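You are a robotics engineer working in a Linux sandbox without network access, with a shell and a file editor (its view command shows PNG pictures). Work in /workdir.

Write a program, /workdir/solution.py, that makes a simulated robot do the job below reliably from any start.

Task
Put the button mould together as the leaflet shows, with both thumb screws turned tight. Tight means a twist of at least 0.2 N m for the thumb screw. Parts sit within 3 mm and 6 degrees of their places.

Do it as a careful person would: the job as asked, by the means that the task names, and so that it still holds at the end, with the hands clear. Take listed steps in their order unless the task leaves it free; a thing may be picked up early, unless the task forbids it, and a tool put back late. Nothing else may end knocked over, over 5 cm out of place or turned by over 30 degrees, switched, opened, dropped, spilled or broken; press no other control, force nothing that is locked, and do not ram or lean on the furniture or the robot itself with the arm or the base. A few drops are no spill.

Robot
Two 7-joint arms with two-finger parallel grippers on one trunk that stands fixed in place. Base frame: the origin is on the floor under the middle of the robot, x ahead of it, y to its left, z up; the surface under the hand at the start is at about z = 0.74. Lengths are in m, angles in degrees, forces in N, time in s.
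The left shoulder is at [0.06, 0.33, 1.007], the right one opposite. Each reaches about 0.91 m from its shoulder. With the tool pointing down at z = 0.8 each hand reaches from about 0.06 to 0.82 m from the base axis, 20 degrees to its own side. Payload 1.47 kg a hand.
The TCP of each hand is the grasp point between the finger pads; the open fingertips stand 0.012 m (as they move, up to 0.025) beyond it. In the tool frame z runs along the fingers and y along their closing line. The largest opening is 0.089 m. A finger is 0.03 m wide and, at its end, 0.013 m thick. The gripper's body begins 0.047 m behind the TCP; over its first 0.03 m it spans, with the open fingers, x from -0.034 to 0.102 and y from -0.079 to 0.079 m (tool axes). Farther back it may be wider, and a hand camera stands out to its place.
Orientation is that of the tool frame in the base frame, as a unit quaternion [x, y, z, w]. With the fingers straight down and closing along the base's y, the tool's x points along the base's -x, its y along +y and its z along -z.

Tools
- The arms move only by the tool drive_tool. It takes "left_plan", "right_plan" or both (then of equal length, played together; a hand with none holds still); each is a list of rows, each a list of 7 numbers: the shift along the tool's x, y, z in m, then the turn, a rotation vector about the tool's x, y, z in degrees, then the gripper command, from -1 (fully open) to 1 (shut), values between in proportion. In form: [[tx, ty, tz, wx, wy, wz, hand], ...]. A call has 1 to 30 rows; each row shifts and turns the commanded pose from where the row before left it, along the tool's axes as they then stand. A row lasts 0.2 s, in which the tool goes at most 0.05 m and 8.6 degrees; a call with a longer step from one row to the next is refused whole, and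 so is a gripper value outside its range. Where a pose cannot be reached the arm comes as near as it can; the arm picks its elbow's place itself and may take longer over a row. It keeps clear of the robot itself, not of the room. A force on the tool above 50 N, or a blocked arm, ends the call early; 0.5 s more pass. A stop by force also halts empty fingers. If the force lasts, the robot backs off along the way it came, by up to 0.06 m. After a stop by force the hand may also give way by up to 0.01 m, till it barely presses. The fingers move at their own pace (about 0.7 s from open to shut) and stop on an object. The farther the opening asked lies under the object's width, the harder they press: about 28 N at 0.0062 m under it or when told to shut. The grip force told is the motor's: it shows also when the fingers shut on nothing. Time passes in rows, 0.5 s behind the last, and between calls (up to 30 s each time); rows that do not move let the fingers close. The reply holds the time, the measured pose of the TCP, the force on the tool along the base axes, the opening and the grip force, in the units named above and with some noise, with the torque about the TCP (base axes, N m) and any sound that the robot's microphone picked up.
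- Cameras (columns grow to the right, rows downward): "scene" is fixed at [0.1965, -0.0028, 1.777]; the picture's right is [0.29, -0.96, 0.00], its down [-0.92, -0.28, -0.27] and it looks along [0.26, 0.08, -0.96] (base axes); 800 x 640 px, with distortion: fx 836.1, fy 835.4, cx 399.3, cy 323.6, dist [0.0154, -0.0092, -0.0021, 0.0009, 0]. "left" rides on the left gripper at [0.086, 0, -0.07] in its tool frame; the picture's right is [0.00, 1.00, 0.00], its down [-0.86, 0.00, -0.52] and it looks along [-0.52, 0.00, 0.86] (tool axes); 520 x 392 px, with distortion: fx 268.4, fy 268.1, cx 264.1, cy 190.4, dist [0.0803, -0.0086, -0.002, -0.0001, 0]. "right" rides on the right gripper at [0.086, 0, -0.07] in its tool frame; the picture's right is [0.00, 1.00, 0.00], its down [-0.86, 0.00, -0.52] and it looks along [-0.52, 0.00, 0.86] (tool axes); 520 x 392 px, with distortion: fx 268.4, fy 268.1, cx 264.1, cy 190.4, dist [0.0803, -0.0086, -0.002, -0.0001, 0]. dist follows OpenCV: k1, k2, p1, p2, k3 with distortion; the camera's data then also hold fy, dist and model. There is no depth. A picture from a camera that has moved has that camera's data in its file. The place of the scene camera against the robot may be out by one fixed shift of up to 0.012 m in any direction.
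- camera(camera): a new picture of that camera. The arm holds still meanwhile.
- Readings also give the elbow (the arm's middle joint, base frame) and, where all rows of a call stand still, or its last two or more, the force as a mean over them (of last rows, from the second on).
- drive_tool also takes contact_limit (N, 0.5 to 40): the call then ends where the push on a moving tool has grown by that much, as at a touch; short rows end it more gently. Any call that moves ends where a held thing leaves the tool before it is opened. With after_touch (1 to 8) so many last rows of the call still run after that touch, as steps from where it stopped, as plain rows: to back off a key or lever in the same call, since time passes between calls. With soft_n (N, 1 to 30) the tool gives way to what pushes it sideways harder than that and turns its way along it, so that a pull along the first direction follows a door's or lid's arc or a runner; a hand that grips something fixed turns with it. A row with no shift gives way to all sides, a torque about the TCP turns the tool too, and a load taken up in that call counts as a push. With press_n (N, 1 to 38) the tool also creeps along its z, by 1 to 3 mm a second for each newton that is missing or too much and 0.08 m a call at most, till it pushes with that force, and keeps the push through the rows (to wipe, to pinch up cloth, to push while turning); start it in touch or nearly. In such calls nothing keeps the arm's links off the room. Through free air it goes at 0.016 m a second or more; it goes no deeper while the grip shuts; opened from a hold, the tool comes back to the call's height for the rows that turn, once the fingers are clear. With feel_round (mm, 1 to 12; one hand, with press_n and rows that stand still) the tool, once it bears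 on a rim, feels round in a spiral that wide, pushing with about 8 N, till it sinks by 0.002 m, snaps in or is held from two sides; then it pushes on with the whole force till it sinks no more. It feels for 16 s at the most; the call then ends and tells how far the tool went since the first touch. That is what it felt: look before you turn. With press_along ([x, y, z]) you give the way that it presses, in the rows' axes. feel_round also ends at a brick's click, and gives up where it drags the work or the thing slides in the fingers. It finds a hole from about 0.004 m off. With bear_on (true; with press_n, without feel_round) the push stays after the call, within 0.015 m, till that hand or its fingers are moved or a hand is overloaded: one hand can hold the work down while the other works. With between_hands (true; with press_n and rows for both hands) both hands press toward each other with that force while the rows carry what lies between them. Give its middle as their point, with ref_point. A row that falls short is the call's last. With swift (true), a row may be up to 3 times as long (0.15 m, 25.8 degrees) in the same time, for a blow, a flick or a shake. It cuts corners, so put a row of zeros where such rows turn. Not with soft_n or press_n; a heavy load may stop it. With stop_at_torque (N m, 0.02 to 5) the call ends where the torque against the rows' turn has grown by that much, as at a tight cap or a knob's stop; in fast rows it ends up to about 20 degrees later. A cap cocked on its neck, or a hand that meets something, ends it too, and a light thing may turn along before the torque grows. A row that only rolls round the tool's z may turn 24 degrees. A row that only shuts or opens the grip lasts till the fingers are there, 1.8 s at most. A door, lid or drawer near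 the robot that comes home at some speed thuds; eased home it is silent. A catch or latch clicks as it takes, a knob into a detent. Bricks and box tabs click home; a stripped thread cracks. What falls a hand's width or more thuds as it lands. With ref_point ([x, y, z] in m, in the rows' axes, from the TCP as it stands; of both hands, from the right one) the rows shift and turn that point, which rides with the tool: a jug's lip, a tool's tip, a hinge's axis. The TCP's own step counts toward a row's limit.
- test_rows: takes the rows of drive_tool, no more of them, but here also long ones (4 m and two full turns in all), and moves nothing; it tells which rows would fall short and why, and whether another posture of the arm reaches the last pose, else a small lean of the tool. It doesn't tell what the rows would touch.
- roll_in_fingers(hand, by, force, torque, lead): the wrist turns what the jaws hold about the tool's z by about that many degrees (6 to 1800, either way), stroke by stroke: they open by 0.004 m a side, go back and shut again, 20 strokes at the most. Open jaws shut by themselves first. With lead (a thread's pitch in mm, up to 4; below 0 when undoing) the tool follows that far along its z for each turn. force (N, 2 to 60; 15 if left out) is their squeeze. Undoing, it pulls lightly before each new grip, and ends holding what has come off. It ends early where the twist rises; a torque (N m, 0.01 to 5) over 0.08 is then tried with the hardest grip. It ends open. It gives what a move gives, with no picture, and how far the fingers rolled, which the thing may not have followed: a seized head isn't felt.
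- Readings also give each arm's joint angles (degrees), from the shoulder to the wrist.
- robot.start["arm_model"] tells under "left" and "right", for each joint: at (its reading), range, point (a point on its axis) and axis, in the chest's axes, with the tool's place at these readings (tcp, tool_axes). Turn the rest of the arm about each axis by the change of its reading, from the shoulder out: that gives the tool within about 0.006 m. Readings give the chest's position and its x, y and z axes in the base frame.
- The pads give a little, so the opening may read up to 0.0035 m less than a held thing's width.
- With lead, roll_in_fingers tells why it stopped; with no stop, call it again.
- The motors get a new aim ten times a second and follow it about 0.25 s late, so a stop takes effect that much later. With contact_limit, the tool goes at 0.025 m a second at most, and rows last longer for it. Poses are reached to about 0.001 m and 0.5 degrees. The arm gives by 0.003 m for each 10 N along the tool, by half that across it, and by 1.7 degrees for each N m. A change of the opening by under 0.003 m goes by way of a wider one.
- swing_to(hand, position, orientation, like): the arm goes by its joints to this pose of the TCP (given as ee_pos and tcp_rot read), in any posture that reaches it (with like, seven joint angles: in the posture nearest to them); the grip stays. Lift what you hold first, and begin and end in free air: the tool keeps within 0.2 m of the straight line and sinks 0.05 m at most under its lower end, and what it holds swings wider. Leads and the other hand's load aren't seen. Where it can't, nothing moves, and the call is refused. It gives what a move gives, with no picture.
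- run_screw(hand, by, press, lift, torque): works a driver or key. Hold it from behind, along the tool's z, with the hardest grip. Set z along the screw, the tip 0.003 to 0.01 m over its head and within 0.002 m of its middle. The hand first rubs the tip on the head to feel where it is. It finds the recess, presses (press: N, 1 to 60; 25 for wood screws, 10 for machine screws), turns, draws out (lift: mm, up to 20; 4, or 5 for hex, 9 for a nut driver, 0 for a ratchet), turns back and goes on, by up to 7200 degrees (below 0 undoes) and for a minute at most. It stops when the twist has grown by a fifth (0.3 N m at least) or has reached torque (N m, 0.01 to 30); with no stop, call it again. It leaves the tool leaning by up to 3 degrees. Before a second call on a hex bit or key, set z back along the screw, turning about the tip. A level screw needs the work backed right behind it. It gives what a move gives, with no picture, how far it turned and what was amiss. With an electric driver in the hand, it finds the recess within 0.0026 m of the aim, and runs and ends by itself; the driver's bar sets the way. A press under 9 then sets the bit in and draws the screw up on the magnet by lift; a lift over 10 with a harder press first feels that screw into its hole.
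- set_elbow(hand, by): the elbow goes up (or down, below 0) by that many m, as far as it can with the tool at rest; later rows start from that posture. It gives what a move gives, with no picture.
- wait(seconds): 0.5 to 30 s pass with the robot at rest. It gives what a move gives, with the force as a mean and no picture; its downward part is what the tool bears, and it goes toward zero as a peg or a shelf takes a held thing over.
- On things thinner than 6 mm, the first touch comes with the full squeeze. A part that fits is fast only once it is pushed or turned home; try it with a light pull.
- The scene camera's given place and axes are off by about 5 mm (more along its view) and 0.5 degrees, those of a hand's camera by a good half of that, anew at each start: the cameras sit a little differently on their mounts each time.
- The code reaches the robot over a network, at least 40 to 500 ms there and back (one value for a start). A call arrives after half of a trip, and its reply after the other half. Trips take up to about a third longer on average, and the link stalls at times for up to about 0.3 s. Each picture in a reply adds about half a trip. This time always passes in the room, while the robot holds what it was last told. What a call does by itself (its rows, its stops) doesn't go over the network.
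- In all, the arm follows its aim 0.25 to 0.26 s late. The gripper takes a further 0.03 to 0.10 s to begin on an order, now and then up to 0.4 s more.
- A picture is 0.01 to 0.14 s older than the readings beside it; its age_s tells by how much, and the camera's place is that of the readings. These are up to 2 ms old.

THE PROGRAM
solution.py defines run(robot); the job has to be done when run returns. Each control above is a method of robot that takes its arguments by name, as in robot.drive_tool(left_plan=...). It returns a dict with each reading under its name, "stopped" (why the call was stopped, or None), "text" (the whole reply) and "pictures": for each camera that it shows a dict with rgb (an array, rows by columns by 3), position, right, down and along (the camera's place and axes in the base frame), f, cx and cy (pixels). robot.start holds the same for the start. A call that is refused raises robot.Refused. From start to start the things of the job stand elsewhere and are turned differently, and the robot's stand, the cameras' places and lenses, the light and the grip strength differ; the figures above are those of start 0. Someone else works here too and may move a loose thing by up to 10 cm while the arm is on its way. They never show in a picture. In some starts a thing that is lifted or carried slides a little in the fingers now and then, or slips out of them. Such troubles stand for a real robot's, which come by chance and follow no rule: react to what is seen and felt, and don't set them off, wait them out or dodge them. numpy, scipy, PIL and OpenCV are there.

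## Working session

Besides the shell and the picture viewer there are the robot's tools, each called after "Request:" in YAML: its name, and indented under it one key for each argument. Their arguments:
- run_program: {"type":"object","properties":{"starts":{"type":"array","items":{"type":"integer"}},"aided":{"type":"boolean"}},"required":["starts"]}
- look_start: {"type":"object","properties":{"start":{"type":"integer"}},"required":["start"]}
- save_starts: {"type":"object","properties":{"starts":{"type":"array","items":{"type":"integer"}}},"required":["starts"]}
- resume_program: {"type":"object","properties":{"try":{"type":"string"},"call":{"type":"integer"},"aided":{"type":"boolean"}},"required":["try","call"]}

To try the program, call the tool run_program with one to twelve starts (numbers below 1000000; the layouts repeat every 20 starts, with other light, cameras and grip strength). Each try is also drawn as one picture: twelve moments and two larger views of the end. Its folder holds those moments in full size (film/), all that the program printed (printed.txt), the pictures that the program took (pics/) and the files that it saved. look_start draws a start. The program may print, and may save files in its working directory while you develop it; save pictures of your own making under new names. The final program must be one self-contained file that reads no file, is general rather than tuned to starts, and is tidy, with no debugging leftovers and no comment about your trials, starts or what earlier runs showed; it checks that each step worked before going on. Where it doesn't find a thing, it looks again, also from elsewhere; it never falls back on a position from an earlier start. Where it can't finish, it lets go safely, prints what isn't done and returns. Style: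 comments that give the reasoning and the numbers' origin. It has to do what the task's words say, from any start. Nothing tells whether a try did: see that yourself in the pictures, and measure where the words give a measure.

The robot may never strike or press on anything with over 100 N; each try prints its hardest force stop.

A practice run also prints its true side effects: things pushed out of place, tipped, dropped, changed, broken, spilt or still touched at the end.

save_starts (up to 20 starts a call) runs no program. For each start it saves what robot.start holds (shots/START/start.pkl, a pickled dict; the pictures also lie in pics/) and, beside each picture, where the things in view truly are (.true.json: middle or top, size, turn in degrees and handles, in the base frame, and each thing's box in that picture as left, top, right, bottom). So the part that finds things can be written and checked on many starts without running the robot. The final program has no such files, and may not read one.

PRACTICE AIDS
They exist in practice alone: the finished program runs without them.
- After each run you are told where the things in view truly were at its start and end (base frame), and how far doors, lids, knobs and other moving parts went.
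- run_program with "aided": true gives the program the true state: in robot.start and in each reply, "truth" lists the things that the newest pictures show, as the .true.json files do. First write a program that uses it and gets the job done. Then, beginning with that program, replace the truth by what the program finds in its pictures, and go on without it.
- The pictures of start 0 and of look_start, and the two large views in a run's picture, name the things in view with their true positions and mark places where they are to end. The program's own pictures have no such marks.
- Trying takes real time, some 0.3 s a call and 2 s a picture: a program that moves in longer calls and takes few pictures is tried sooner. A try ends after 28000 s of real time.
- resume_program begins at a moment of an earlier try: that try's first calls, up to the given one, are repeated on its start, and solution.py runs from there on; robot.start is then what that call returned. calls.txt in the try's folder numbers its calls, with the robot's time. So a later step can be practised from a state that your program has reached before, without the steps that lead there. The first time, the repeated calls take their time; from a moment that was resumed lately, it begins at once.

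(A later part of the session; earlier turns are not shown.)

```bash
cd /workdir; cat src/b_things.py; sed -n 1,70p src/c_arm.py; cat dev_world.py; ls shots | head -50; ls tmp/*.pkl | grep world
```

```text
# ---------------------------------------------------------------- the things
# Sizes were measured in calibrated close-up pictures.

@dataclass(frozen=True)
class Kind:
    """A round part. Heights count along its axis from the end that goes in first."""
    name: str
    count: int
    cue: str                    # its colour, see View.colour_cues
    profile: tuple              # (height, radius) from foot to top
    rims: tuple                 # the heights of the rims that show in its outline, its top face last
    seat: float                 # the height of its foot over the base's face when it is home
    tips: float                 # how far down the fingertips come when it stands
    pinch: float = field(compare=False)     # where it is pinched when it lies
    width: float = field(compare=False)     # its diameter where it is gripped

    @property
    def length(self):
        return self.profile[-1][0]

    @property
    def face(self):
        return self.rims[-1]

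    def radius(self, height):
        return np.interp(height, *np.transpose(self.profile))

    def grips(self):
        """The same kind of part with each grip that it offers when it lies, the usual one first."""
        yield self
        for height in SPARE_PINCHES[self]:      # the 30 mm wide pads close on the widest ring
            yield replace(self, pinch=height, width=2 * self.radius(height + np.linspace(-.015, .015)).max())
        yield replace(self, pinch=self.length / 2, width=self.length)       # end to end


CORE = Kind("core", 4, "copper",
            ((0, .0113), (.0007, .012), (.02, .012), (.0201, .0135), (.053, .0135), (.062, .0115),
             (.0621, .002), (.067, .002)), (.0007, .0201, .053, .062), -.02, .029, .038, .027)
PIN = Kind("locating pin", 1, "copper", ((0, .0044), (.0007, .005), (.059, .005), (.062, .0035)),
           (.0007, .059, .062), -.02, .046, .048, .01)
PILLAR = Kind("pillar", 4, "pale", ((0, .0054), (.0007, .006), (.069, .006), (.076, .0037)),
              (.0007, .069, .076), -.02, .04, .052, .012)
SPRING = Kind("spring", 4, "blue",
              ((0, .0075), (.001, .0095), (.0025, .0104), (.0195, .0104), (.021, .0095), (.022, .0075)),
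              (.0025, .0195), 0., .006, .011, .021)
SCREW = Kind("thumb screw", 2, "black",
             ((0, .0033), (.001, .0038), (.038, .0038), (.0381, .007), (.066, .007), (.0661, .0137),
              (.08, .0137)), (.001, .0381, .0661, .08), -.008, .066, .073, .028)
KINDS = (CORE, PIN, PILLAR, SPRING, SCREW)
# Where there is no room at its usual pinch, a lying part is first moved by another place.
SPARE_PINCHES = {CORE: (.055, .004), PIN: (.022, .061, .001), PILLAR: (.026, .074, .001), SPRING: (.002, .02),
                 SCREW: (.047, .015)}
GROOVES = (.0585, .0635)        # the heights of the two dark rings near a pillar's top
PITCH = .00125                  # of an M8 thread
THREAD_ENTRY = -.001            # the height of a screw's foot when it is stood in its hole


@dataclass(frozen=True, eq=False)
class Block:
    """A flat thing with holes. Its pose is the middle of its top face, y along its length."""
    name: str
    half: tuple                 # half its width and length
    top: float                  # the face's height over the bench
    holes: tuple                # (x, y, radius)
    width: float = 0.           # the thickness of its lifting eye


CORE_HOLES = tuple(product((-.024, .024), (-.031, .031)))
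PILLAR_HOLES = tuple(product((-.04, .04), (-.066, .066)))
SCREW_HOLES = ((0, -.066), (0, .066))
PIN_HOLES = ((-.044, 0),)
SEATS = {CORE: CORE_HOLES, PIN: PIN_HOLES, PILLAR: PILLAR_HOLES, SPRING: PILLAR_HOLES,
         SCREW: SCREW_HOLES}
RACK_PLACES = tuple((-.028, .047 * k) for k in (-1.5, -.5, .5, 1.5))


def mould_holes(*radii):
    groups = (CORE_HOLES, PILLAR_HOLES, SCREW_HOLES, PIN_HOLES)
    return tuple((x, y, radius) for group, radius in zip(groups, radii) for x, y in group)


BASE = Block("base", (.06, .085), .04, mould_holes(.0121, .00615, .004, .00515))
PLATE = Block("stripper plate", (.056, .082), .022, mould_holes(.014, .0065, .00455, .00575), .008)
RACK = Block("pillar rack", (.052, .095), .018, tuple((.028, y, .0125) for _, y in RACK_PLACES))
STAND = Block("pin block", (.02, .07), .04, ((0, -.05, .005), (0, .05, .005)))
EYE_TOP = .037                  # the lifting eye's top over the plate's face
PLATE_THICKNESS = .008
PLATE_SEAT = SPRING.length + PLATE_THICKNESS    # the plate's face over the base's, when home
LEAFLET_HALF, LEAFLET_HEIGHT, LEAFLET_LEAN = .215, .28, 28  # it leans back by that many degrees


@dataclass(eq=False)
class Part:
    kind: Kind
    pose: np.ndarray            # at its foot, z along its axis
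    score: float = 1.           # how well the picture agreed with it

    def at(self, height):
        return self.pose[:3, 3] + height * self.pose[:3, 2]

    @property
    def middle(self):
        return self.at(self.kind.length / 2)

    @property
    def reversed(self):
        """Its pose if it lay the other way round."""
        return along(self.at(self.kind.length), -self.pose[:3, 2])

    @property
    def stands(self):
        return lean_of(self.pose) < 25


def rings(kind, count, step=None):
    """Rings of points round a part, as an array of heights by angles by 3."""
    heights = np.array(kind.profile)[:, 0]
    if step:
        heights = np.union1d(heights, np.arange(0, kind.length, step))
    angles = np.linspace(0, 2 * np.pi, count, endpoint=False)
    circle = np.column_stack([np.cos(angles), np.sin(angles), 0 * angles])
    return kind.radius(heights)[:, None, None] * circle + heights[:, None, None] * Z


def box_points(low, high, step):
    """Points on the top and the sides of a box."""
    ticks = [np.linspace(a, b, int((b - a) / step) + 2) for a, b in zip(low, high)]
    grid = np.stack(np.meshgrid(*ticks), -1).reshape(-1, 3)
    return grid[(np.isclose(grid[:, :2], low[:2]) | np.isclose(grid[:, :2], high[:2])).any(1)
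                | np.isclose(grid[:, 2], high[2])]


# The H-shaped rest on which the plate comes, in the plate's frame.
REST = np.vstack([box_points((-x, y0, -PLATE.top), (x, y1, -PLATE_THICKNESS), .005)
                  for x, y0, y1 in ((.066, -.056, -.046), (.066, .046, .056), (.005, -.046, .046))])
EYE = box_points((-.014, -.004, 0), (.014, .004, EYE_TOP), .005)
# The hose nipples at the base's back.
NIPPLES = [box_points((.06, y - .005, -.03), (.087, y + .005, -.008), .005) for y in (-.05, .05)]


def tiers(block):
    """Half the width and length of a block's level faces, and their height. The base has a wider foot."""
    return [(*block.half, 0)] + [(.063, .101, -.02)] * (block is BASE)


def pieces(block):
    """A block as convex clouds of points in its own frame."""
    boxes = [box_points((-x, -y, -block.top), (x, y, z), .005) for x, y, z in tiers(block)]
    return boxes + {PLATE: [EYE], BASE: NIPPLES}.get(block, [])


def skin(thing):
    """Points on a thing's surface in its own frame, dense enough to stop a finger."""
    if isinstance(thing, Block):
        return np.vstack(pieces(thing))
    return np.vstack([rings(thing, 16, .004).reshape(-1, 3), thing.length * Z])


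# ---------------------------------------------------------------- the arms

WIDEST = 0.089                  # the largest opening
PAD = 0.015                     # half a finger's width


def tip_of(opening):
    """How far the fingertips stand beyond the TCP: they swing on 55 mm links (12 to 25 mm)."""
    return np.sqrt(.055 ** 2 - (opening / 2 - .009) ** 2) - .03


def hand_boxes(narrow, wide):
    """Boxes (low corner, high corner) in the tool frame that hold the hand at these openings."""
    tip, inner, outer = max(tip_of(narrow), tip_of(wide)), narrow / 2, wide / 2
    boxes = [((-.034, -.05, -.15), (.034, .05, -.047)),             # body
             ((.034, -.016, -.115), (.115, .016, -.06))]            # camera and its stalk
    for thick, start, end in ((.007, .012, 0), (.013, .052, .012), (.035, .11, .052)):
        boxes.append(((-PAD, inner, tip - start), (PAD, outer + thick, tip - end)))
        boxes.append(((-PAD, -outer - thick, tip - start), (PAD, -inner, tip - end)))
    return np.array(boxes)


def corners_of(boxes):
    return np.array([corner for box in boxes for corner in product(*box.T)])


class Arm:
    """One arm: its model, its latest readings and its simple moves."""

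    # Joint 3 is held at each of these while the rest is solved; that spans the elbow's freedom.
    ELBOW_TURNS = np.radians([-90, -60, -40, -25, -12, 0, 12, 25, 40, 60, 90])

    # Each joint keeps 8 degrees off its stops and within these bounds. A stretched elbow jerks; and
    # for an arm folded onto itself, swing_to picks another posture and with it an unchecked way.
    HABITS = np.array([(-180, -80, -180, 45, -120, -35, -180), (180, 90, 180, 169, 120, 125, 180)])

    def __init__(self, robot, readings, side):
        self.robot, self.readings, self.side = robot, readings, side
        self.outward = 1 if side == "left" else -1          # the arms mirror each other
        model = robot.start["arm_model"][side]
        chest = shift(robot.start["chest position"])
        chest[:3, :3] = np.transpose(robot.start["chest axes"])
        self.zero = np.radians(model["at"])
        self.limits = np.radians(np.clip(np.add(model["range"], (8, -8)), *self.HABITS[..., None]))
        self.points = carry(chest, np.array(model["point"]))
        self.axes = unit(np.array(model["axis"]) @ chest[:3, :3].T)
        tool = shift(model["tcp"])
        tool[:3, :3] = Rotation.from_matrix(np.transpose(model["tool_axes"])).as_matrix()
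        self.tool = chest @ tool
        picture = robot.start["pictures"][side]
        camera = shift(picture["position"])
        camera[:3, :3] = Rotation.from_matrix(
            np.transpose([picture[axis] for axis in ("right", "down", "along")])).as_matrix()
        self.camera = inverse(self.pose) @ camera       # its given place in the tool frame
        self.mount = np.zeros(6)        # where it truly sits against that
        self.aim = WIDEST               # the opening asked for
        self.resting = self.joints      # the posture in which it waits while the other arm works
        self.load = NOTHING             # the outline of what it holds, in the tool frame
        self.tried = []                 # the postures from which it has reached down in this step

    # -- readings

    def read(self, name):
        return np.array(self.readings[f"{self.side}_{name}"], float)

    @property
    def pose(self):
        pose = shift(self.read("ee_pos"))
from dev_log import *
from built import *
from dev_truth import truth_of
import os, json
os.chdir('/workdir')
np.set_printoptions(precision=2,suppress=True,linewidth=200)
def P(p): return f"({p[0,3]*1000:.1f},{p[1,3]*1000:.1f},{np.degrees(np.arctan2(p[1,0],p[0,0])):.1f})"
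def world(run,want=None):
    """calibrated views and the room's blocks of a logged run (first 12 pictures)"""
    arms,V=logviews(run,want); room=Room(list(arms.values())); f=f'tmp/world_{run}.pkl'
    if os.path.exists(f):
        d=pickle.load(open(f,'rb'))
        for h,a in arms.items(): a.mount=d['mount'][h]
        room.front,room.wall,room.neighbour,room.leaflet=d['lim']; room.blocks={b:d['blocks'][b.name] for b in (BASE,PLATE,RACK,STAND) if b.name in d['blocks']}
        return room,V
    find_limits(room,V[:6]); find_block(room,V[:6],BASE)
    for a in arms.values(): fit([v for v in V[:12] if v.arm is a],BASE,room.blocks[BASE],SLIDE_AND_TURN,.008,calibrate=True)
    room.blocks[BASE],_=fit(V[6:12],BASE,room.blocks[BASE],SLIDE_AND_TURN,.002)
    for b in (PLATE,RACK,STAND): find_block(room,V[:6],b)
    pickle.dump(dict(mount={h:a.mount for h,a in arms.items()},lim=(room.front,room.wall,room.neighbour,room.leaflet),blocks={b.name:p for b,p in room.blocks.items()}),open(f,'wb'))
    return room,V
NAMES={'copper core':CORE,'die spring':SPRING,'guide pillar':PILLAR,'brass locating pin':PIN,'thumb screw':SCREW}
def truth(start):
    T=truth_of(start%20+20)
    for o in truth_of(start%20):
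        if not any(o['name']==p['name'] and np.allclose(o['centre'],p['centre'],atol=6e-3) for p in T): T.append(o)
    return T
RUNS=[f'012_start{s}' for s in (23,24,25,26,29,30,34,35)]
import re,glob
def calibrated(run):
    """views of a full run with the mounts from its trace"""
    arms,V=logviews(run)
    for m in re.finditer(r'NOTE calibrated (\w+) \d+ \S+ \[(.*?)\]',open(f'runs/{run}/trace.txt').read()): arms[m[1]].mount=np.array(m[2].split(),float)/1000
    return arms,V
def crop(v,centre,marks=(),r=45,k=4):
    c=v.project(centre[None])[0].round().astype(int); im=cv2.copyMakeBorder(bgr(v),99,99,99,99,0)
    im=cv2.resize(im[c[1]-r+99:c[1]+r+99,c[0]-r+99:c[0]+r+99],None,fx=k,fy=k,interpolation=cv2.INTER_CUBIC)
    for pts,col in marks:
        for p in (v.project(pts)-c+r+.5)*k: cv2.circle(im,tuple(p.round().astype(int)),1,col,-1)
    return im
def sheet(ims,name,cols=4):
    ims=list(ims)
    while len(ims)%cols: ims.append(0*ims[0])
    cv2.imwrite(name,np.vstack([np.hstack(ims[i:i+cols]) for i in range(0,len(ims),cols)]))
def stock_room(run,upto=None):
    """room and first-pass views of a full run"""
    arms,V=calibrated(run); room=Room(list(arms.values())); T=open(f'runs/{run}/trace.txt').read()
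    last=int(re.findall(r'#(\d+) camera',T.split('NOTE stock')[0])[-1]); V=[v for v in V if v.n<=last]
    find_limits(room,V[:4]); find_block(room,V[:4],BASE); room.blocks[BASE],_=fit(V[4:10],BASE,room.blocks[BASE],SLIDE_AND_TURN,.008)
    return room,V[10:]
0
1
10
11
12
13
14
15
16
17
18
19
2
20
21
22
23
24
25
26
27
28
29
3
30
31
32
33
34
35
36
37
38
39
4
5
6
7
8
9
tmp/world_012_start23.pkl
tmp/world_012_start24.pkl
tmp/world_012_start25.pkl
tmp/world_012_start26.pkl
tmp/world_012_start29.pkl
tmp/world_012_start30.pkl
tmp/world_012_start34.pkl
tmp/world_012_start35.pkl
tmp/world_021_start106.pkl
tmp/world_021_start117.pkl
tmp/world_022_start200.pkl
tmp/world_022_start201.pkl
tmp/world_022_start202.pkl
tmp/world_022_start203.pkl
tmp/world_022_start204.pkl
tmp/world_022_start205.pkl
tmp/world_022_start206.pkl
tmp/world_022_start207.pkl
tmp/world_022_start208.pkl
tmp/world_022_start209.pkl
tmp/world_024_start201.pkl
tmp/world_024_start210.pkl
tmp/world_024_start211.pkl
tmp/world_024_start212.pkl
tmp/world_024_start213.pkl
tmp/world_024_start214.pkl
tmp/world_024_start215.pkl
tmp/world_024_start217.pkl
tmp/world_025_start200.pkl
tmp/world_025_start213.pkl
tmp/world_025_start215.pkl
tmp/world_026_start200.pkl
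tmp/world_026_start213.pkl
tmp/world_026_start215.pkl
tmp/world_027_start220.pkl
tmp/world_027_start222.pkl
tmp/world_027_start223.pkl
tmp/world_027_start224.pkl
tmp/world_027_start225.pkl
tmp/world_029_start220.pkl
tmp/world_029_start223.pkl
tmp/world_029_start225.pkl
tmp/world_030_start227.pkl
```

```bash
cd /workdir; cat src/j_survey.py; cat build.py; cat harness.py; grep -n "wall" src/*.py | grep -v "^src/d_room"; head -3 runs/034_start134/calls.txt; grep -n "" runs/034_start134/calls.txt | sed -n '255,330p' | cut -c1-60 | paste - - - 
```

```text
# ---------------------------------------------------------------- taking stock

class Survey(Hands):
    """Fills the room with what the hand cameras show."""

    HEIGHT = .43                # of the camera over the bench: the fingers then clear the leaflet
    taken_at = ()               # where the hand has last reached for a part in this step, if it has

    def views_from(self, spots):
        """Pictures from high above these spots, each by the hand on its side."""
        views = []
        for arm in self.busy_first():
            own = [spot for spot in spots if self.by_nearness(spot)[0] is arm]
            while own:
                own.sort(key=lambda spot: -apart(spot, arm.pose[:3, 3]))
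                views.append(self.look_down(arm, *own.pop(), self.HEIGHT))
        return [view for view in views if view]

    def views_round(self, arm, point, height=.15, yaws=(90, 180, 270)):
        """Close pictures of a point from as many of three sides as the hand can get to."""
        views, above = [], shift((*point[:2], BENCH + height))
        for yaw in yaws:
            poses = [above @ turn(Z, yaw + more) @ DOWN for more in (0, 20, -20, 40, -40)]
            if any(self.go_to_any(arm, [pose]) for pose in poses):
                views.append(self.look(arm))
        return views

    def close_views(self, point):
        """Close pictures of a point from at least two sides, if either hand can take them."""
        # By the wall or the leaflet there is no room for the hand, so it stands off toward the open.
        ways = [turn(Z, angle)[:3, 0] for angle in (270, 225, 180, 135, 90)]
        away = max(ways, key=lambda way: self.room.gap_to_walls(point + .1 * way))
        for height, off, arm in product((.16, .22, .33), (0, .04, .08), self.by_nearness(point)):
            if arm.aim < WIDEST:
                arm.fingers(WIDEST)
            if len(views := self.views_round(arm, point + off * away, height)) > 1:
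                return views
        return []

    def look_closely(self, spot):
        """Takes stock round a spot from near by."""
        if views := self.close_views(spot):
            find_parts(self.room, views, (spot[:2] - .06, spot[:2] + .06), close=True)

    def search(self, kind):
        """Looks closely for a lost part: at the best leads, on each block, then at the leads found there."""
        room, done = self.room, []
        for blocks in ([], [*room.blocks.values()]):
            for pose in blocks:
                if room.missing(kind):
                    self.look_closely(pose[:3, 3])
            goal = len(done) + 2
            for lead in sorted(room.leads, key=lambda lead: -lead.score):
                new = all(apart(lead.middle, spot) > .04 for spot in done)
                if room.missing(kind) and lead.kind is kind and new and len(done) < goal:
                    done.append(lead.middle)
                    self.look_closely(lead.middle)

    def explore(self):
        """Finds the bench's limits and the base, and calibrates both cameras on it."""
        room, views = self.room, []
        self.make_room()
        for spots in (product((.38, .64), (.2, -.2)), product((.3, .5, .7), (.3, .03, -.25))):
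            views += self.views_from([*spots])
            if find_limits(room, views):
                find_block(room, views, BASE)
                if BASE in room.blocks:
                    break
        else:
            raise Trouble("the bench with the mould's base was not found")
        close = [view for arm in self.busy_first()
                 for view in self.calibrate(arm, [view for view in views if view.arm is arm])]
        room.blocks[BASE], score = fit(close, BASE, room.blocks[BASE], SLIDE_AND_TURN, .002)
        note("base", room.blocks[BASE][:3, 3] * 1000, score)  # DEV
        if score < .7:
            raise Trouble("the two cameras do not agree on the base's place")

    def calibrate(self, arm, far):
        """Looks at the base from three sides, which tells the camera's error from the base's place."""
        rough, close = self.room.blocks[BASE], []
        for height, yaws in ((.15, (90, 180, 270)), (.19, (225, 135, 45))):
            close += self.views_round(arm, rough[:3, 3], height, yaws)
            arm.mount = np.zeros(6)
            base, score = fit(close + far, BASE, rough, SLIDE_AND_TURN, .008, calibrate=True)
            note("calibrated", arm.side, len(close), score, arm.mount * 1000)  # DEV
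            if score > .8 and len(close) > 2:
                self.room.blocks[BASE] = base
                return close
        raise Trouble(f"the {arm.side} camera could not be calibrated on the base")

    def take_stock(self):
        """Finds all loose things afresh, from more places while any is missing."""
        room, views = self.room, []
        y, room.leads = room.blocks[BASE][1, 3], []
        for behind, beside in (((.08, .33), (.34, .09, -.22)), ((.05, .2, .45), (.38, .21, -.06, -.36))):
            views += self.views_from([(room.front + a, y + b) for a, b in product(behind, beside)])
            for block in (RACK, STAND) if room.plate_is_on else (PLATE, RACK, STAND):
                find_block(room, views, block)
            if PLATE in room.blocks and not len(room.rest):
                room.rest = carry(room.blocks[PLATE], REST)
            find_parts(room, views, room.window)
            # Which way a fallen part lies shows only from near by. Most fall where they were taken.
            spots = [part.middle for part in room.loose if not part.stands and part.kind is not SCREW]
            room.loose = [part for part in room.loose if part.stands or part.kind is SCREW]
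            for spot in [spot for spot in self.taken_at if all(apart(spot, s) > .03 for s in spots)] + spots:
                self.look_closely(spot)
            note("stock", {b.name: np.round(p[:2, 3] * 1000).tolist() for b, p in room.blocks.items()}, [room.missing(k) for k in KINDS])  # DEV
            if PLATE in room.blocks and not any(map(room.missing, KINDS)):
                return
import glob,sys
def source(dev=True):
    text=''.join(open(f).read() for f in sorted(glob.glob('/workdir/src/?_*.py')))
    return text if dev else ''.join(l for l in text.splitlines(True) if not l.rstrip().endswith('# DEV'))
def load():
    import os
    open(f'/workdir/tmp/built{os.getpid()}','w').write(source()+'\nNOTES=False\ndef inject(*a): pass\ndef note(*a):\n    if NOTES: print("NOTE",*a)\n'); os.replace(f'/workdir/tmp/built{os.getpid()}','/workdir/tmp/built.py'); sys.path.insert(0,'/workdir/tmp')
    import built; return built
if __name__=='__main__':
    dev='dev' in sys.argv
    open('/workdir/solution.py','w').write(source(dev)+(open('/workdir/harness.py').read() if dev else '')+''.join(open(f).read() for f in sys.argv[2:]))


# ================================================================ development only
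import pickle, sys, time, traceback
np.set_printoptions(suppress=True, precision=2, linewidth=200)
LOG = []

class Spy:
    def __init__(s, robot): s.r = robot; s.start = robot.start; s.Refused = robot.Refused; s.n = 0; s.f = open('trace.txt', 'w')
    def __getattr__(s, name):
        def call(**k):
            try: r = getattr(s.r, name)(**k)
            except s.Refused as e:
                print('  REFUSED', name, e, file=s.f, flush=True); raise
            s.n += 1
            LOG.append(dict(name=name, args=k, reply=dict(r), n=s.n))
            if name != 'camera':
                h = k.get('hand') or ('left' if 'left_plan' in k else 'right')
                opts = {a: (np.round(b, 2).tolist() if isinstance(b, list) else b) for a, b in k.items() if not a.endswith('_plan') and a not in ('position', 'orientation', 'hand', 'like', 'press_along')}
                print(f"  #{s.n} {name} {h} t={r['time']}", np.array(r[h + '_ee_pos']) * 1000, 'F', r[h + '_force'], 'o', r[h + '_opening'], opts, '|', r['stopped'] or '', {a: b for a, b in r.items() if 'sound' in a or 'hear' in a or 'first touch' in a or 'rolled' in a} or '', file=s.f, flush=True)
            else: print(f"  #{s.n} camera {k['camera']}", file=s.f, flush=True)
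            return r
        return call

def note(*a):
    print('NOTE', *a, file=SPY.f, flush=True)

def inject(*a): pass

_run = run
def run(robot):
    global SPY
    SPY = Spy(robot); t = time.time()
    try: _run(SPY)
    except Exception: traceback.print_exc(file=sys.stdout)
    pickle.dump([dict(name='start', reply=dict(robot.start), n=0)] + LOG, open('log.pkl', 'wb'))
    print('calls', SPY.n, 'sim', max([e['reply'].get('time', 0) for e in LOG] + [0]), 'real', round(time.time() - t), 'cpu', round(time.process_time()))
src/e_plan.py:126:# How the tool may lean for a push: forward, then sideways. Leaning forward, it rakes a part off a wall.
src/g_find.py:19:    """Finds the leaflet and the mat's ends: the bench's edge, the wall and the next workplace."""
src/g_find.py:27:    room.front, room.neighbour, room.wall = front, ys[columns].min(), ys[columns].max()
src/g_find.py:30:    note("limits", room.front, room.neighbour, room.wall, pose[:2, 3], score)  # DEV
src/j_survey.py:32:        # By the wall or the leaflet there is no room for the hand, so it stands off toward the open.
src/j_survey.py:34:        away = max(ways, key=lambda way: self.room.gap_to_walls(point + .1 * way))
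1 1.1 s drive_tool
2 2.1 s drive_tool
3 5.4 s swing_to
255:255 455.7 s camera	256:256 457.0 s drive_tool	257:257 460.1 s drive_tool
258:258 461.9 s swing_to	259:259 462.1 s camera	260:260 463.7 s drive_tool
261:261 463.8 s camera	262:262 465.6 s drive_tool	263:263 466.8 s drive_tool
264:264 467.8 s drive_tool	265:265 469.4 s drive_tool	266:266 471.6 s swing_to
267:267 472.4 s drive_tool	268:268 477.0 s drive_tool	269:269 478.6 s drive_tool
270:270 479.9 s drive_tool	271:271 480.0 s camera	272:272 481.4 s drive_tool
273:273 484.3 s drive_tool	274:274 486.6 s swing_to	275:275 486.8 s camera
276:276 489.2 s drive_tool	277:277 489.3 s camera	278:278 491.2 s drive_tool
279:279 492.4 s drive_tool	280:280 493.5 s drive_tool	281:281 495.1 s drive_tool
282:282 497.3 s swing_to	283:283 498.9 s drive_tool	284:284 503.4 s drive_tool
285:285 511.7 s drive_tool	286:286 512.7 s drive_tool	287:287 514.0 s drive_tool
288:288 514.1 s camera	289:289 515.5 s drive_tool	290:290 517.2 s drive_tool
291:291 518.8 s swing_to	292:292 518.9 s camera	293:293 521.6 s swing_to
294:294 521.8 s camera	295:295 524.5 s swing_to	296:296 524.6 s camera
297:297 532.2 s drive_tool	298:298 534.3 s swing_to	299:299 534.4 s camera
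300:300 536.2 s drive_tool	301:301 536.3 s camera	302:302 538.0 s drive_tool
303:303 539.1 s drive_tool	304:304 540.1 s drive_tool	305:305 541.9 s drive_tool
306:306 542.8 s swing_to	307:307 544.3 s drive_tool	308:308 545.1 s drive_tool
309:309 547.6 s swing_to	310:310 549.7 s swing_to	311:311 549.8 s camera
312:312 551.8 s swing_to	313:313 552.0 s camera	314:314 553.7 s swing_to
315:315 553.8 s camera	316:316 555.8 s swing_to	317:317 556.0 s camera
318:318 557.9 s swing_to	319:319 559.5 s swing_to	320:320 559.7 s camera
321:321 561.9 s swing_to	322:322 562.0 s camera	323:323 583.9 s swing_to
324:324 585.8 s swing_to	325:325 587.6 s swing_to	326:326 587.7 s camera
327:327 590.4 s swing_to	328:328 590.6 s camera	329:329 621.5 s drive_tool
330:330 622.3 s drive_tool		
```

Request:
save_starts:
  starts: [134]

```text
shots/134: start.pkl, pics/000_scene.true.json, pics/000_right.true.json, pics/000_left.true.json
```

```bash
cd /workdir; sed -n 1,110p src/f_view.py; sed -n 1,35p src/g_find.py; cat dev_log.py; cat runs/034_start134/pics/587_left.json; ls runs/034_start134/pics | head -40 | paste -s; sed -n 1,50p runs/034_start134/calls.txt | paste - - - - -
```

```text
# ---------------------------------------------------------------- pictures

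def ramp(value, low, high):
    return np.clip((value - low) / (high - low), 0, 1)


def paint(mask, points, value):
    cv2.fillConvexPoly(mask, cv2.convexHull(np.clip(points, -4000, 4000).round().astype(np.int32)), value)


class View:
    """A hand camera's picture.

    It is placed by the hand's own readings, not by the place that comes with it: for the right
    arm the two differ by 1.5 mm, more than a hole forgives.
    """

    def __init__(self, arm, picture, other):
        self.arm, self.tool, self.lens = arm, arm.pose, picture
        self.rgb = picture["rgb"].astype(np.float32)
        self.clear = np.ones(self.rgb.shape[:2], np.uint8)      # where no hand or arm is in the way
        knuckles = [[(-PAD, .012 * side, -.085), (PAD, .07 * side, -.045)] for side in (-1, 1)]
        for box in [*hand_boxes(arm.opening, arm.opening)[2:], *np.array(knuckles)]:
            paint(self.clear, self.project(carry(self.tool, corners_of([box]))), 0)
        self.clear[-12:] = 0                                    # the gripper's body
        cube = np.array([*product((-1, 1), repeat=3)])
        centres, radii = other.balls(other.joints[None])
        hand = [carry(other.pose, corners_of([box])) for box in hand_boxes(0, WIDEST)]
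        self.clear &= 1 - self.shadow([*(centres[0, :, None] + radii[:, None, None] * cube), *hand])
        self.clear = cv2.erode(self.clear, np.ones((7, 7)))
        self.cues = self.colour_cues()

    def tone(self, thing, lying):
        """An image in which the thing is brighter than all around it, if there is one.

        A spring's coils are full of edges and its outline is lost in its shadow, but it is bluer
        than anything else. On a lying pin, the highlight is a stronger edge than the outline.
        """
        red, green, blue = np.moveaxis(self.rgb, -1, 0)
        if thing == SPRING:
            return 80 * np.log((blue + 6) / (green + 6))
        if thing == PIN and lying:
            return 40 * np.log((red + 6) / (blue + 6))
        return red if isinstance(thing, Block) else None

    def colour_cues(self):
        """Maps from 0 to 1 of each material.

        In logs of red and of blue over green, the mat reads (-0.72, -0.4), grey (0.05, -0.1),
        copper (0.58, -0.67), brass (0.3, -0.9) and the springs (-0.36, 0.37); the light and the
        camera move these by up to 0.1. Brightness is taken against the mat's. A black screw has
        less than a fifth of the mat's excess of green, which falls in shade but not in a sheen.
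        """
        smooth = cv2.GaussianBlur(self.rgb, (0, 0), .7)
        red, green, blue = np.moveaxis(np.log(smooth + 6), -1, 0)
        warm, cool = red - green, blue - green
        mat = self.clear & (warm <= np.percentile(warm[self.clear > 0], 15))
        bright, excess = green - np.median(green[mat > 0]), smooth @ (-.5, 1, -.5)
        excess /= max(np.median(excess[mat > 0]), 1) * np.exp(bright.clip(-1, 0))
        plain = np.minimum(ramp(cool, .15, 0), ramp(warm - cool, .65, .45))
        return {"mat": np.minimum(ramp(warm, -.3, -.42), plain),
                "pale": np.minimum(ramp(bright, -.5, .05), ramp(warm, -.22, -.05)),
                "copper": ramp(warm - cool, .45, .75),
                "blue": ramp(cool, 0, .18),
                "black": np.minimum.reduce([plain, ramp(excess, .4, .15), ramp(bright, .25, -.15)])}

    def place(self, mount=None):
        return self.tool @ self.arm.camera @ nudge(self.arm.mount if mount is None else mount)

    def project(self, points, mount=None):
        """Pixels (column, row) of points in the base frame; OpenCV's lens model."""
        place = self.place(mount)
        x, y, z = np.moveaxis((points - place[:3, 3]) @ place[:3, :3], -1, 0)
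        x, y = x / np.maximum(z, 1e-4), y / np.maximum(z, 1e-4)
        k1, k2, p1, p2, k3 = self.lens["dist"]
        r2 = np.minimum(x * x + y * y, 2.5)             # beyond the picture's corners it would fold
        radial = 1 + r2 * (k1 + r2 * (k2 + r2 * k3))
        xy, xx, yy = np.clip(x * y, -2, 2), np.minimum(x * x, 2), np.minimum(y * y, 2)
        return np.stack([self.lens["f"] * (x * radial + 2 * p1 * xy + p2 * (r2 + 2 * xx)) + self.lens["cx"],
                         self.lens["fy"] * (y * radial + 2 * p2 * xy + p1 * (r2 + 2 * yy)) + self.lens["cy"]],
                        -1)

    def sample(self, image, pixels):
        """An image's values at pixels in a two-dimensional array; 0 outside the picture."""
        return cv2.remap(image.astype(np.float32), np.clip(pixels, -9, 999).astype(np.float32), None,
                         cv2.INTER_LINEAR)

    def sees(self, points):
        return self.sample(self.clear, self.project(points)[None])[0] > .99

    def shadow(self, shapes):
        """A mask of where these convex clouds of points stand in the picture."""
        mask = np.zeros_like(self.clear)
        for points in shapes:
            if (carry(inverse(self.place()), points)[:, 2] > .02).all():
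                paint(mask, self.project(points), 1)
        return mask

    def past(self, shapes, point=None):
        """The same view, blind where these shapes stand; with a point, only those nearer than it."""
        view, eye = copy(self), self.place()[:3, 3]
        shapes = [shape for shape in shapes if point is None or apart(eye, shape.mean(0)) < apart(eye, point)]
        view.clear = self.clear & (1 - self.shadow(shapes))
        return view


# ---------------------------------------------------------------- finding things roughly



# ---------------------------------------------------------------- finding the things

REACHABLE = ((.1, -.62), (.98, .68))    # the corners of what both hands can reach


def steepest(views, point, count=3):
    """The views that show a point most nearly from above."""
    showing = [view for view in views if view.sees(point[None])[0]]
    return sorted(showing, key=lambda view: -unit(view.place()[:3, 3] - point)[2])[:count]


def brightness(views, points):
    return np.mean([view.sample(view.rgb[..., 0], view.project(points)[None])[0] for view in views], 0)


def find_limits(room, views):
    """Finds the leaflet and the mat's ends: the bench's edge, the wall and the next workplace."""
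    chart = Chart(views, "mat", 0, REACHABLE, .003)
    mat, xs, ys = chart.most > .5, chart.grid[:, 0, 0], chart.grid[0, :, 1]
    rows = mat.mean(1) > .2
    front = xs[rows.argmax()]
    columns = mat[(xs > front + .03) & (xs < front + .35)].mean(0) > .6
    if not (rows.any() and columns.any()):
        return False
    room.front, room.neighbour, room.wall = front, ys[columns].min(), ys[columns].max()
    chart = Chart(views, "pale", 0, room.window, .004)
    (score, pose), = chart.match(leaflet_pattern, LEAFLET_HALF + .05, range(-40, 41), 1)
    note("limits", room.front, room.neighbour, room.wall, pose[:2, 3], score)  # DEV
    room.leaflet = pose if score > .6 else None
    return score > .6


def find_block(room, views, block):
import pickle, sys, types, re, numpy as np
sys.path.insert(0,'/workdir')
import build; S=build.load()
def logviews(run,want=None):
    """arms (mount zero) and a View for each picture of a logged run"""
    L=pickle.load(open(f'/workdir/runs/{run}/log.pkl','rb'))
    if L[0]['name']=='start': r=L[0]['reply']; L=L[1:]
    else: r=pickle.load(open(f'/workdir/shots/{run.split("start")[1]}/start.pkl','rb'))
    rob=types.SimpleNamespace(start=r); rd=dict(r)
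    arms={h:S.Arm(rob,rd,h) for h in('left','right')}; out=[]
    for e in L:
        r=e['reply']
        if e['name']=='camera':
            h=e['args']['camera']
            if h=='scene' or (want and len(out)>=12 and not want(e['n'],arms[h])): continue
            v=S.View(arms[h],r['pictures'][h],arms['right' if h=='left' else 'left']); v.n=e['n']; v.truth=r.get('truth'); v.opening=arms[h].opening; v.rd=dict(rd); out.append(v)
        else: rd.update({k:v for k,v in r.items() if k.startswith(('left_','right_'))})
    return arms,out
def bgr(v): return np.ascontiguousarray(v.rgb[...,::-1].astype(np.uint8))
def show(v):
    c=v.cues; im=np.zeros(v.rgb.shape)
    for k,col in dict(mat=(0,90,0),pale=(150,150,150),copper=(0,110,255),blue=(255,60,0),black=(200,0,200)).items(): im+=c[k][...,None]*col
    im[v.clear==0]=im[v.clear==0]*.3+30
    return np.clip(im,0,255).astype(np.uint8)
{"position": [0.7746, 0.3398, 0.9696], "right": [-0.6432, -0.7657, -0.0023], "down": [-0.6574, 0.5506, 0.5145], "along": [-0.3927, 0.3324, -0.8575], "f": 268.4, "cx": 264.1, "cy": 190.4, "fy": 268.1, "dist": [0.0803, -0.0086, -0.002, -0.0001, 0], "model": "radial", "age_s": 0.037}000_left.json	000_left.png	000_right.json	000_right.png	000_scene.json	000_scene.png	008_right.json	008_right.png	010_right.json	010_right.png	014_left.json	014_left.png	016_left.json	016_left.png	019_left.json	019_left.png	021_left.json	021_left.png	024_left.json	024_left.png	028_right.json	028_right.png	030_right.json	030_right.png	033_right.json	033_right.png	035_right.json	035_right.png	038_right.json	038_right.png	041_left.json	041_left.png	044_left.json	044_left.png	046_left.json	046_left.png	049_left.json	049_left.png	054_right.json	054_right.png
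1 1.1 s drive_tool	2 2.1 s drive_tool	3 5.4 s swing_to	4 9.7 s swing_to	5 11.5 s swing_to
6 11.6 s camera	7 13.8 s swing_to	8 13.9 s camera	9 15.9 s swing_to	10 17.4 s swing_to
11 17.6 s camera	12 19.7 s swing_to	13 19.9 s camera	14 25.3 s swing_to	15 25.4 s camera
16 28.3 s swing_to	17 28.5 s camera	18 31.2 s swing_to	19 31.3 s camera	20 36.1 s swing_to
21 39.9 s swing_to	22 40.0 s camera	23 42.7 s swing_to	24 42.9 s camera	25 45.6 s swing_to
26 45.7 s camera	27 49.8 s swing_to	28 50.0 s camera	29 52.2 s swing_to	30 52.3 s camera
31 54.3 s swing_to	32 56.0 s swing_to	33 56.2 s camera	34 57.7 s swing_to	35 57.9 s camera
36 60.6 s swing_to	37 60.7 s camera	38 63.3 s swing_to	39 63.4 s camera	40 94.7 s drive_tool
41 96.6 s swing_to	42 98.4 s swing_to	43 98.6 s camera	44 100.3 s drive_tool	45 100.5 s camera
46 102.7 s drive_tool	47 103.8 s drive_tool	48 104.8 s drive_tool	49 106.4 s drive_tool	50 110.9 s swing_to
```

```bash
cd /workdir; grep -n "def measure" -A32 src/*.py | cut -d- -f2- | cut -c1-150; sed -n 70,184p src/c_arm.py; grep -h "NOTE limits" runs/*/trace.txt | awk '{print $5}' | sort | cut -c1-6 | uniq -c | paste -s; grep -l "NOTE limits" runs/*start{14,34,114,214,234}/trace.txt 2>/dev/null | xargs grep -H "NOTE limits"
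```

```text
src/g_find.py:63:def measure(room, views, part, doubt):
64-    """The part as the views show it near where it is thought to be."""
65-    pose, score = fit(views, part.kind, part.pose, SLIDE if part.stands else SLIDE_AND_TURN, doubt,
66-                      room.floor_at(np.array([part.at(0), part.at(part.kind.length)])).min() + .001)
67-    return Part(part.kind, pose, score)
68-
69-
70-def confirm(room, views, guess, free=False):
71-    """Measures a guess, on its floor or `free` in space.
72-
73-    Shadows draw a fallen part's guess aside, so a doubtful fit is jolted and tried again.
74-    """
75-    def refit(pose):
76-        if free:
77-            return Part(guess.kind, *fit(views, guess.kind, pose, np.eye(6), .004, BENCH))
78-        return measure(room, views, Part(guess.kind, pose), .004)
79-
80-    middle = shift(guess.kind.length / 2 * Z)
81-    jolts = [shift(.005 * way) for way in (Y, -Y, Z, -Z)]
82-    jolts += [middle @ turn(Y, pitch) @ inverse(middle) for pitch in (-10, 10) if free]
83-    first = best = refit(guess.pose)
84-    for _ in range(1 + free):
85-        if not guess.stands and .4 < best.score < .7:
86-            best = max([best, *(refit(best.pose @ jolt) for jolt in jolts)], key=lambda part: part.score)
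87-    return best if best.score > .7 else first
88-
89-
90-def guesses(room, views, kind, standing, window):
91-    """Parts that the colours suggest, standing or lying on the bench."""
92-    height = kind.face if standing else kind.width / 2
93-    hidden = [shape for shape in room.shapes() if not BENCH < shape[:, 2].max() < BENCH + height]
94-    chart = Chart(views, kind.cue, height, window, .002, hidden)
95-    if standing:
        pose = shift(self.read("ee_pos"))
        pose[:3, :3] = Rotation.from_quat(self.read("tcp_rot")).as_matrix()
        return pose

    @property
    def joints(self):
        return np.radians(self.read("joint angles"))

    @property
    def opening(self):
        return float(self.read("opening"))

    # -- model; each takes a stack of postures

    def forward(self, joints):
        """The tool's poses, and a point on each joint's axis with its direction."""
        spin, slide = np.tile(np.eye(3), (len(joints), 1, 1)), np.zeros((len(joints), 3))
        points, axes = [], []
        for point, axis, angle in zip(self.points, self.axes, (joints - self.zero).T):
            points.append(spin @ point + slide)
            axes.append(spin @ axis)
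            spin = spin @ Rotation.from_rotvec(angle[:, None] * axis).as_matrix()
            slide = points[-1] - spin @ point
        moved = np.tile(np.eye(4), (len(joints), 1, 1))
        moved[:, :3, :3], moved[:, :3, 3] = spin, slide
        return moved @ self.tool, np.stack(points, 1), np.stack(axes, 1)

    def follow(self, joints, goals, rounds, free=np.ones(7)):
        """Least joint steps toward the goals, as drive_tool takes them; and which got there."""
        for _ in range(rounds):
            poses, points, axes = self.forward(joints)
            twist = Rotation.from_matrix(goals[:, :3, :3] @ np.swapaxes(poses[:, :3, :3], 1, 2))
            error = np.hstack([goals[:, :3, 3] - poses[:, :3, 3], twist.as_rotvec()])
            effect = np.dstack([np.cross(axes, poses[:, None, :3, 3] - points), axes]) * free[:, None]
            square = np.swapaxes(effect, 1, 2) @ effect + 1e-5 * np.eye(6)
            step = (effect @ np.linalg.solve(square, error[..., None]))[..., 0]
            joints = joints + step / np.maximum(1, abs(step).max(1, keepdims=True) / .4)
        return joints, abs(error).max(1) < 5e-4

    def postures(self, goals):
        """For each goal one posture per elbow turn, as one stack; and which reach their goal."""
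        goals = np.repeat(goals, len(self.ELBOW_TURNS), 0)
        wrist = goals[:, :3, 3] - .25 * goals[:, :3, 2] - self.points[0]
        joints = np.tile(np.radians([0., 0, 0, 120, 0, 60, 0]), (len(goals), 1))
        joints[:, 2] = np.resize(self.ELBOW_TURNS, len(goals))
        joints[:, 0] = -self.outward * np.arctan2(wrist[:, 1], wrist[:, 0]) - joints[:, 2]
        poses, _, axes = self.forward(joints)
        joints[:, 6] = np.arctan2((np.cross(poses[:, :3, 1], goals[:, :3, 1]) * axes[:, 6]).sum(1),
                                  (poses[:, :3, 1] * goals[:, :3, 1]).sum(1))
        joints, reached = self.follow(joints, goals, 14, np.array([1., 1, 0, 1, 1, 1, 1]))
        return (joints + np.pi) % (2 * np.pi) - np.pi, reached

    def within_limits(self, joints):
        return ((joints > self.limits[:, 0]) & (joints < self.limits[:, 1])).all(1)

    def balls(self, joints):
        """Balls that cover the arm from the elbow to the gripper's body: centres and radii.

        Their places were fitted to the arm's outline in pictures. The elbow's housing and the
        forearm's bow both stand out to the arm's own side.
        """
        poses, points, axes = self.forward(joints)
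        elbow, wrist = points[:, 3], points[:, 5]
        hinge, bow = self.outward * axes[:, 3], self.outward * axes[:, 5]
        back = axes[:, 4] * np.sign(((elbow - wrist) * axes[:, 4]).sum(1, keepdims=True))
        balls = [(elbow, .05), (elbow + .07 * hinge, .05), (wrist + .3 * back + .045 * hinge, .052),
                 (wrist + .24 * back, .05), (wrist + .18 * back, .048),
                 (wrist + .13 * back + .03 * bow, .04), (wrist + .07 * back + .065 * bow, .036),
                 (wrist + .06 * bow, .046), (wrist, .046), (wrist - .04 * bow, .046)]
        balls += [(poses[:, :3, 3] - k * poses[:, :3, 2], .046) for k in (.28, .24, .2, .16)]
        return np.stack([centre for centre, _ in balls], 1), np.array([r for _, r in balls])

    # -- moves

    def call(self, control, **arguments):
        reply = getattr(self.robot, control)(**arguments)
        self.readings.update({name: value for name, value in reply.items()
                              if name.startswith(("left_", "right_"))})
        return reply

    def drive(self, steps, **options):
        rows = [[*map(float, step), 1 - 2 * self.aim / WIDEST] for step in steps]
        return self.call("drive_tool", **{f"{self.side}_plan": rows}, **options)

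    def line(self, goal, pace=.03, **options):
        """A straight move, `pace` per row. Only a touch asked for may end it; tells whether one did."""
        start = self.pose
        way = goal[:3, 3] - start[:3, 3]
        twist = Rotation.from_matrix(start[:3, :3].T @ goal[:3, :3]).as_rotvec(degrees=True)
        if np.linalg.norm(twist) < .25:     # the readings' last digit is 0.11 degrees
            twist = 0 * twist
        count = int(min(30, max(np.linalg.norm(way) / pace, np.linalg.norm(twist) / 8) + 1))
        spins = start[:3, :3] @ Rotation.from_rotvec(
            np.outer(np.arange(count) / count, twist), degrees=True).as_matrix()
        stopped = self.drive([[*(way @ spin / count), *(twist / count)] for spin in spins],
                             **options)["stopped"]
        if stopped and "contact_limit" not in options:
            raise Trouble(stopped)
        return bool(stopped)

    def rise(self, height, pace=.03, **options):
        return self.line(shift(height * Z) @ self.pose, pace, **options)

    def fingers(self, opening):
        self.aim = opening
        self.drive([np.zeros(6)])

    def holds(self, thing):
        """The pads give, so the opening may read 3.5 mm less than a held thing's width."""
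        return abs(self.opening - thing.width) < .004

    def swing(self, joints, goal):
        return self.call("swing_to", hand=self.side, position=goal[:3, 3].tolist(),
                         orientation=Rotation.from_matrix(goal[:3, :3]).as_quat().tolist(),
                         like=np.degrees(joints).tolist())["stopped"]
      3 0.4720	      6 0.4750	     27 0.4780	     24 0.4810	     20 0.4840	      8 0.4870	      1 0.4900	      2 0.4930	      1 0.5230	      3 0.5260	      7 0.5290	      5 0.5320	      3 0.5350	      1 0.5380	      1 0.5410	      3 0.5830	      1 0.5890
runs/014_start14/trace.txt:NOTE limits 0.2530000000000001 -0.5119999999999999 0.478000000000001 [0.64 0.01] 0.7904995083808899
runs/017_start14/trace.txt:NOTE limits 0.2530000000000001 -0.5119999999999999 0.478000000000001 [0.64 0.01] 0.7868971228599548
runs/018_start34/trace.txt:NOTE limits 0.2530000000000001 -0.5149999999999999 0.484000000000001 [0.64 0.01] 0.8381529450416565
runs/024_start214/trace.txt:NOTE limits 0.2500000000000001 -0.5149999999999999 0.4870000000000011 [0.64 0.01] 0.7768529653549194
```

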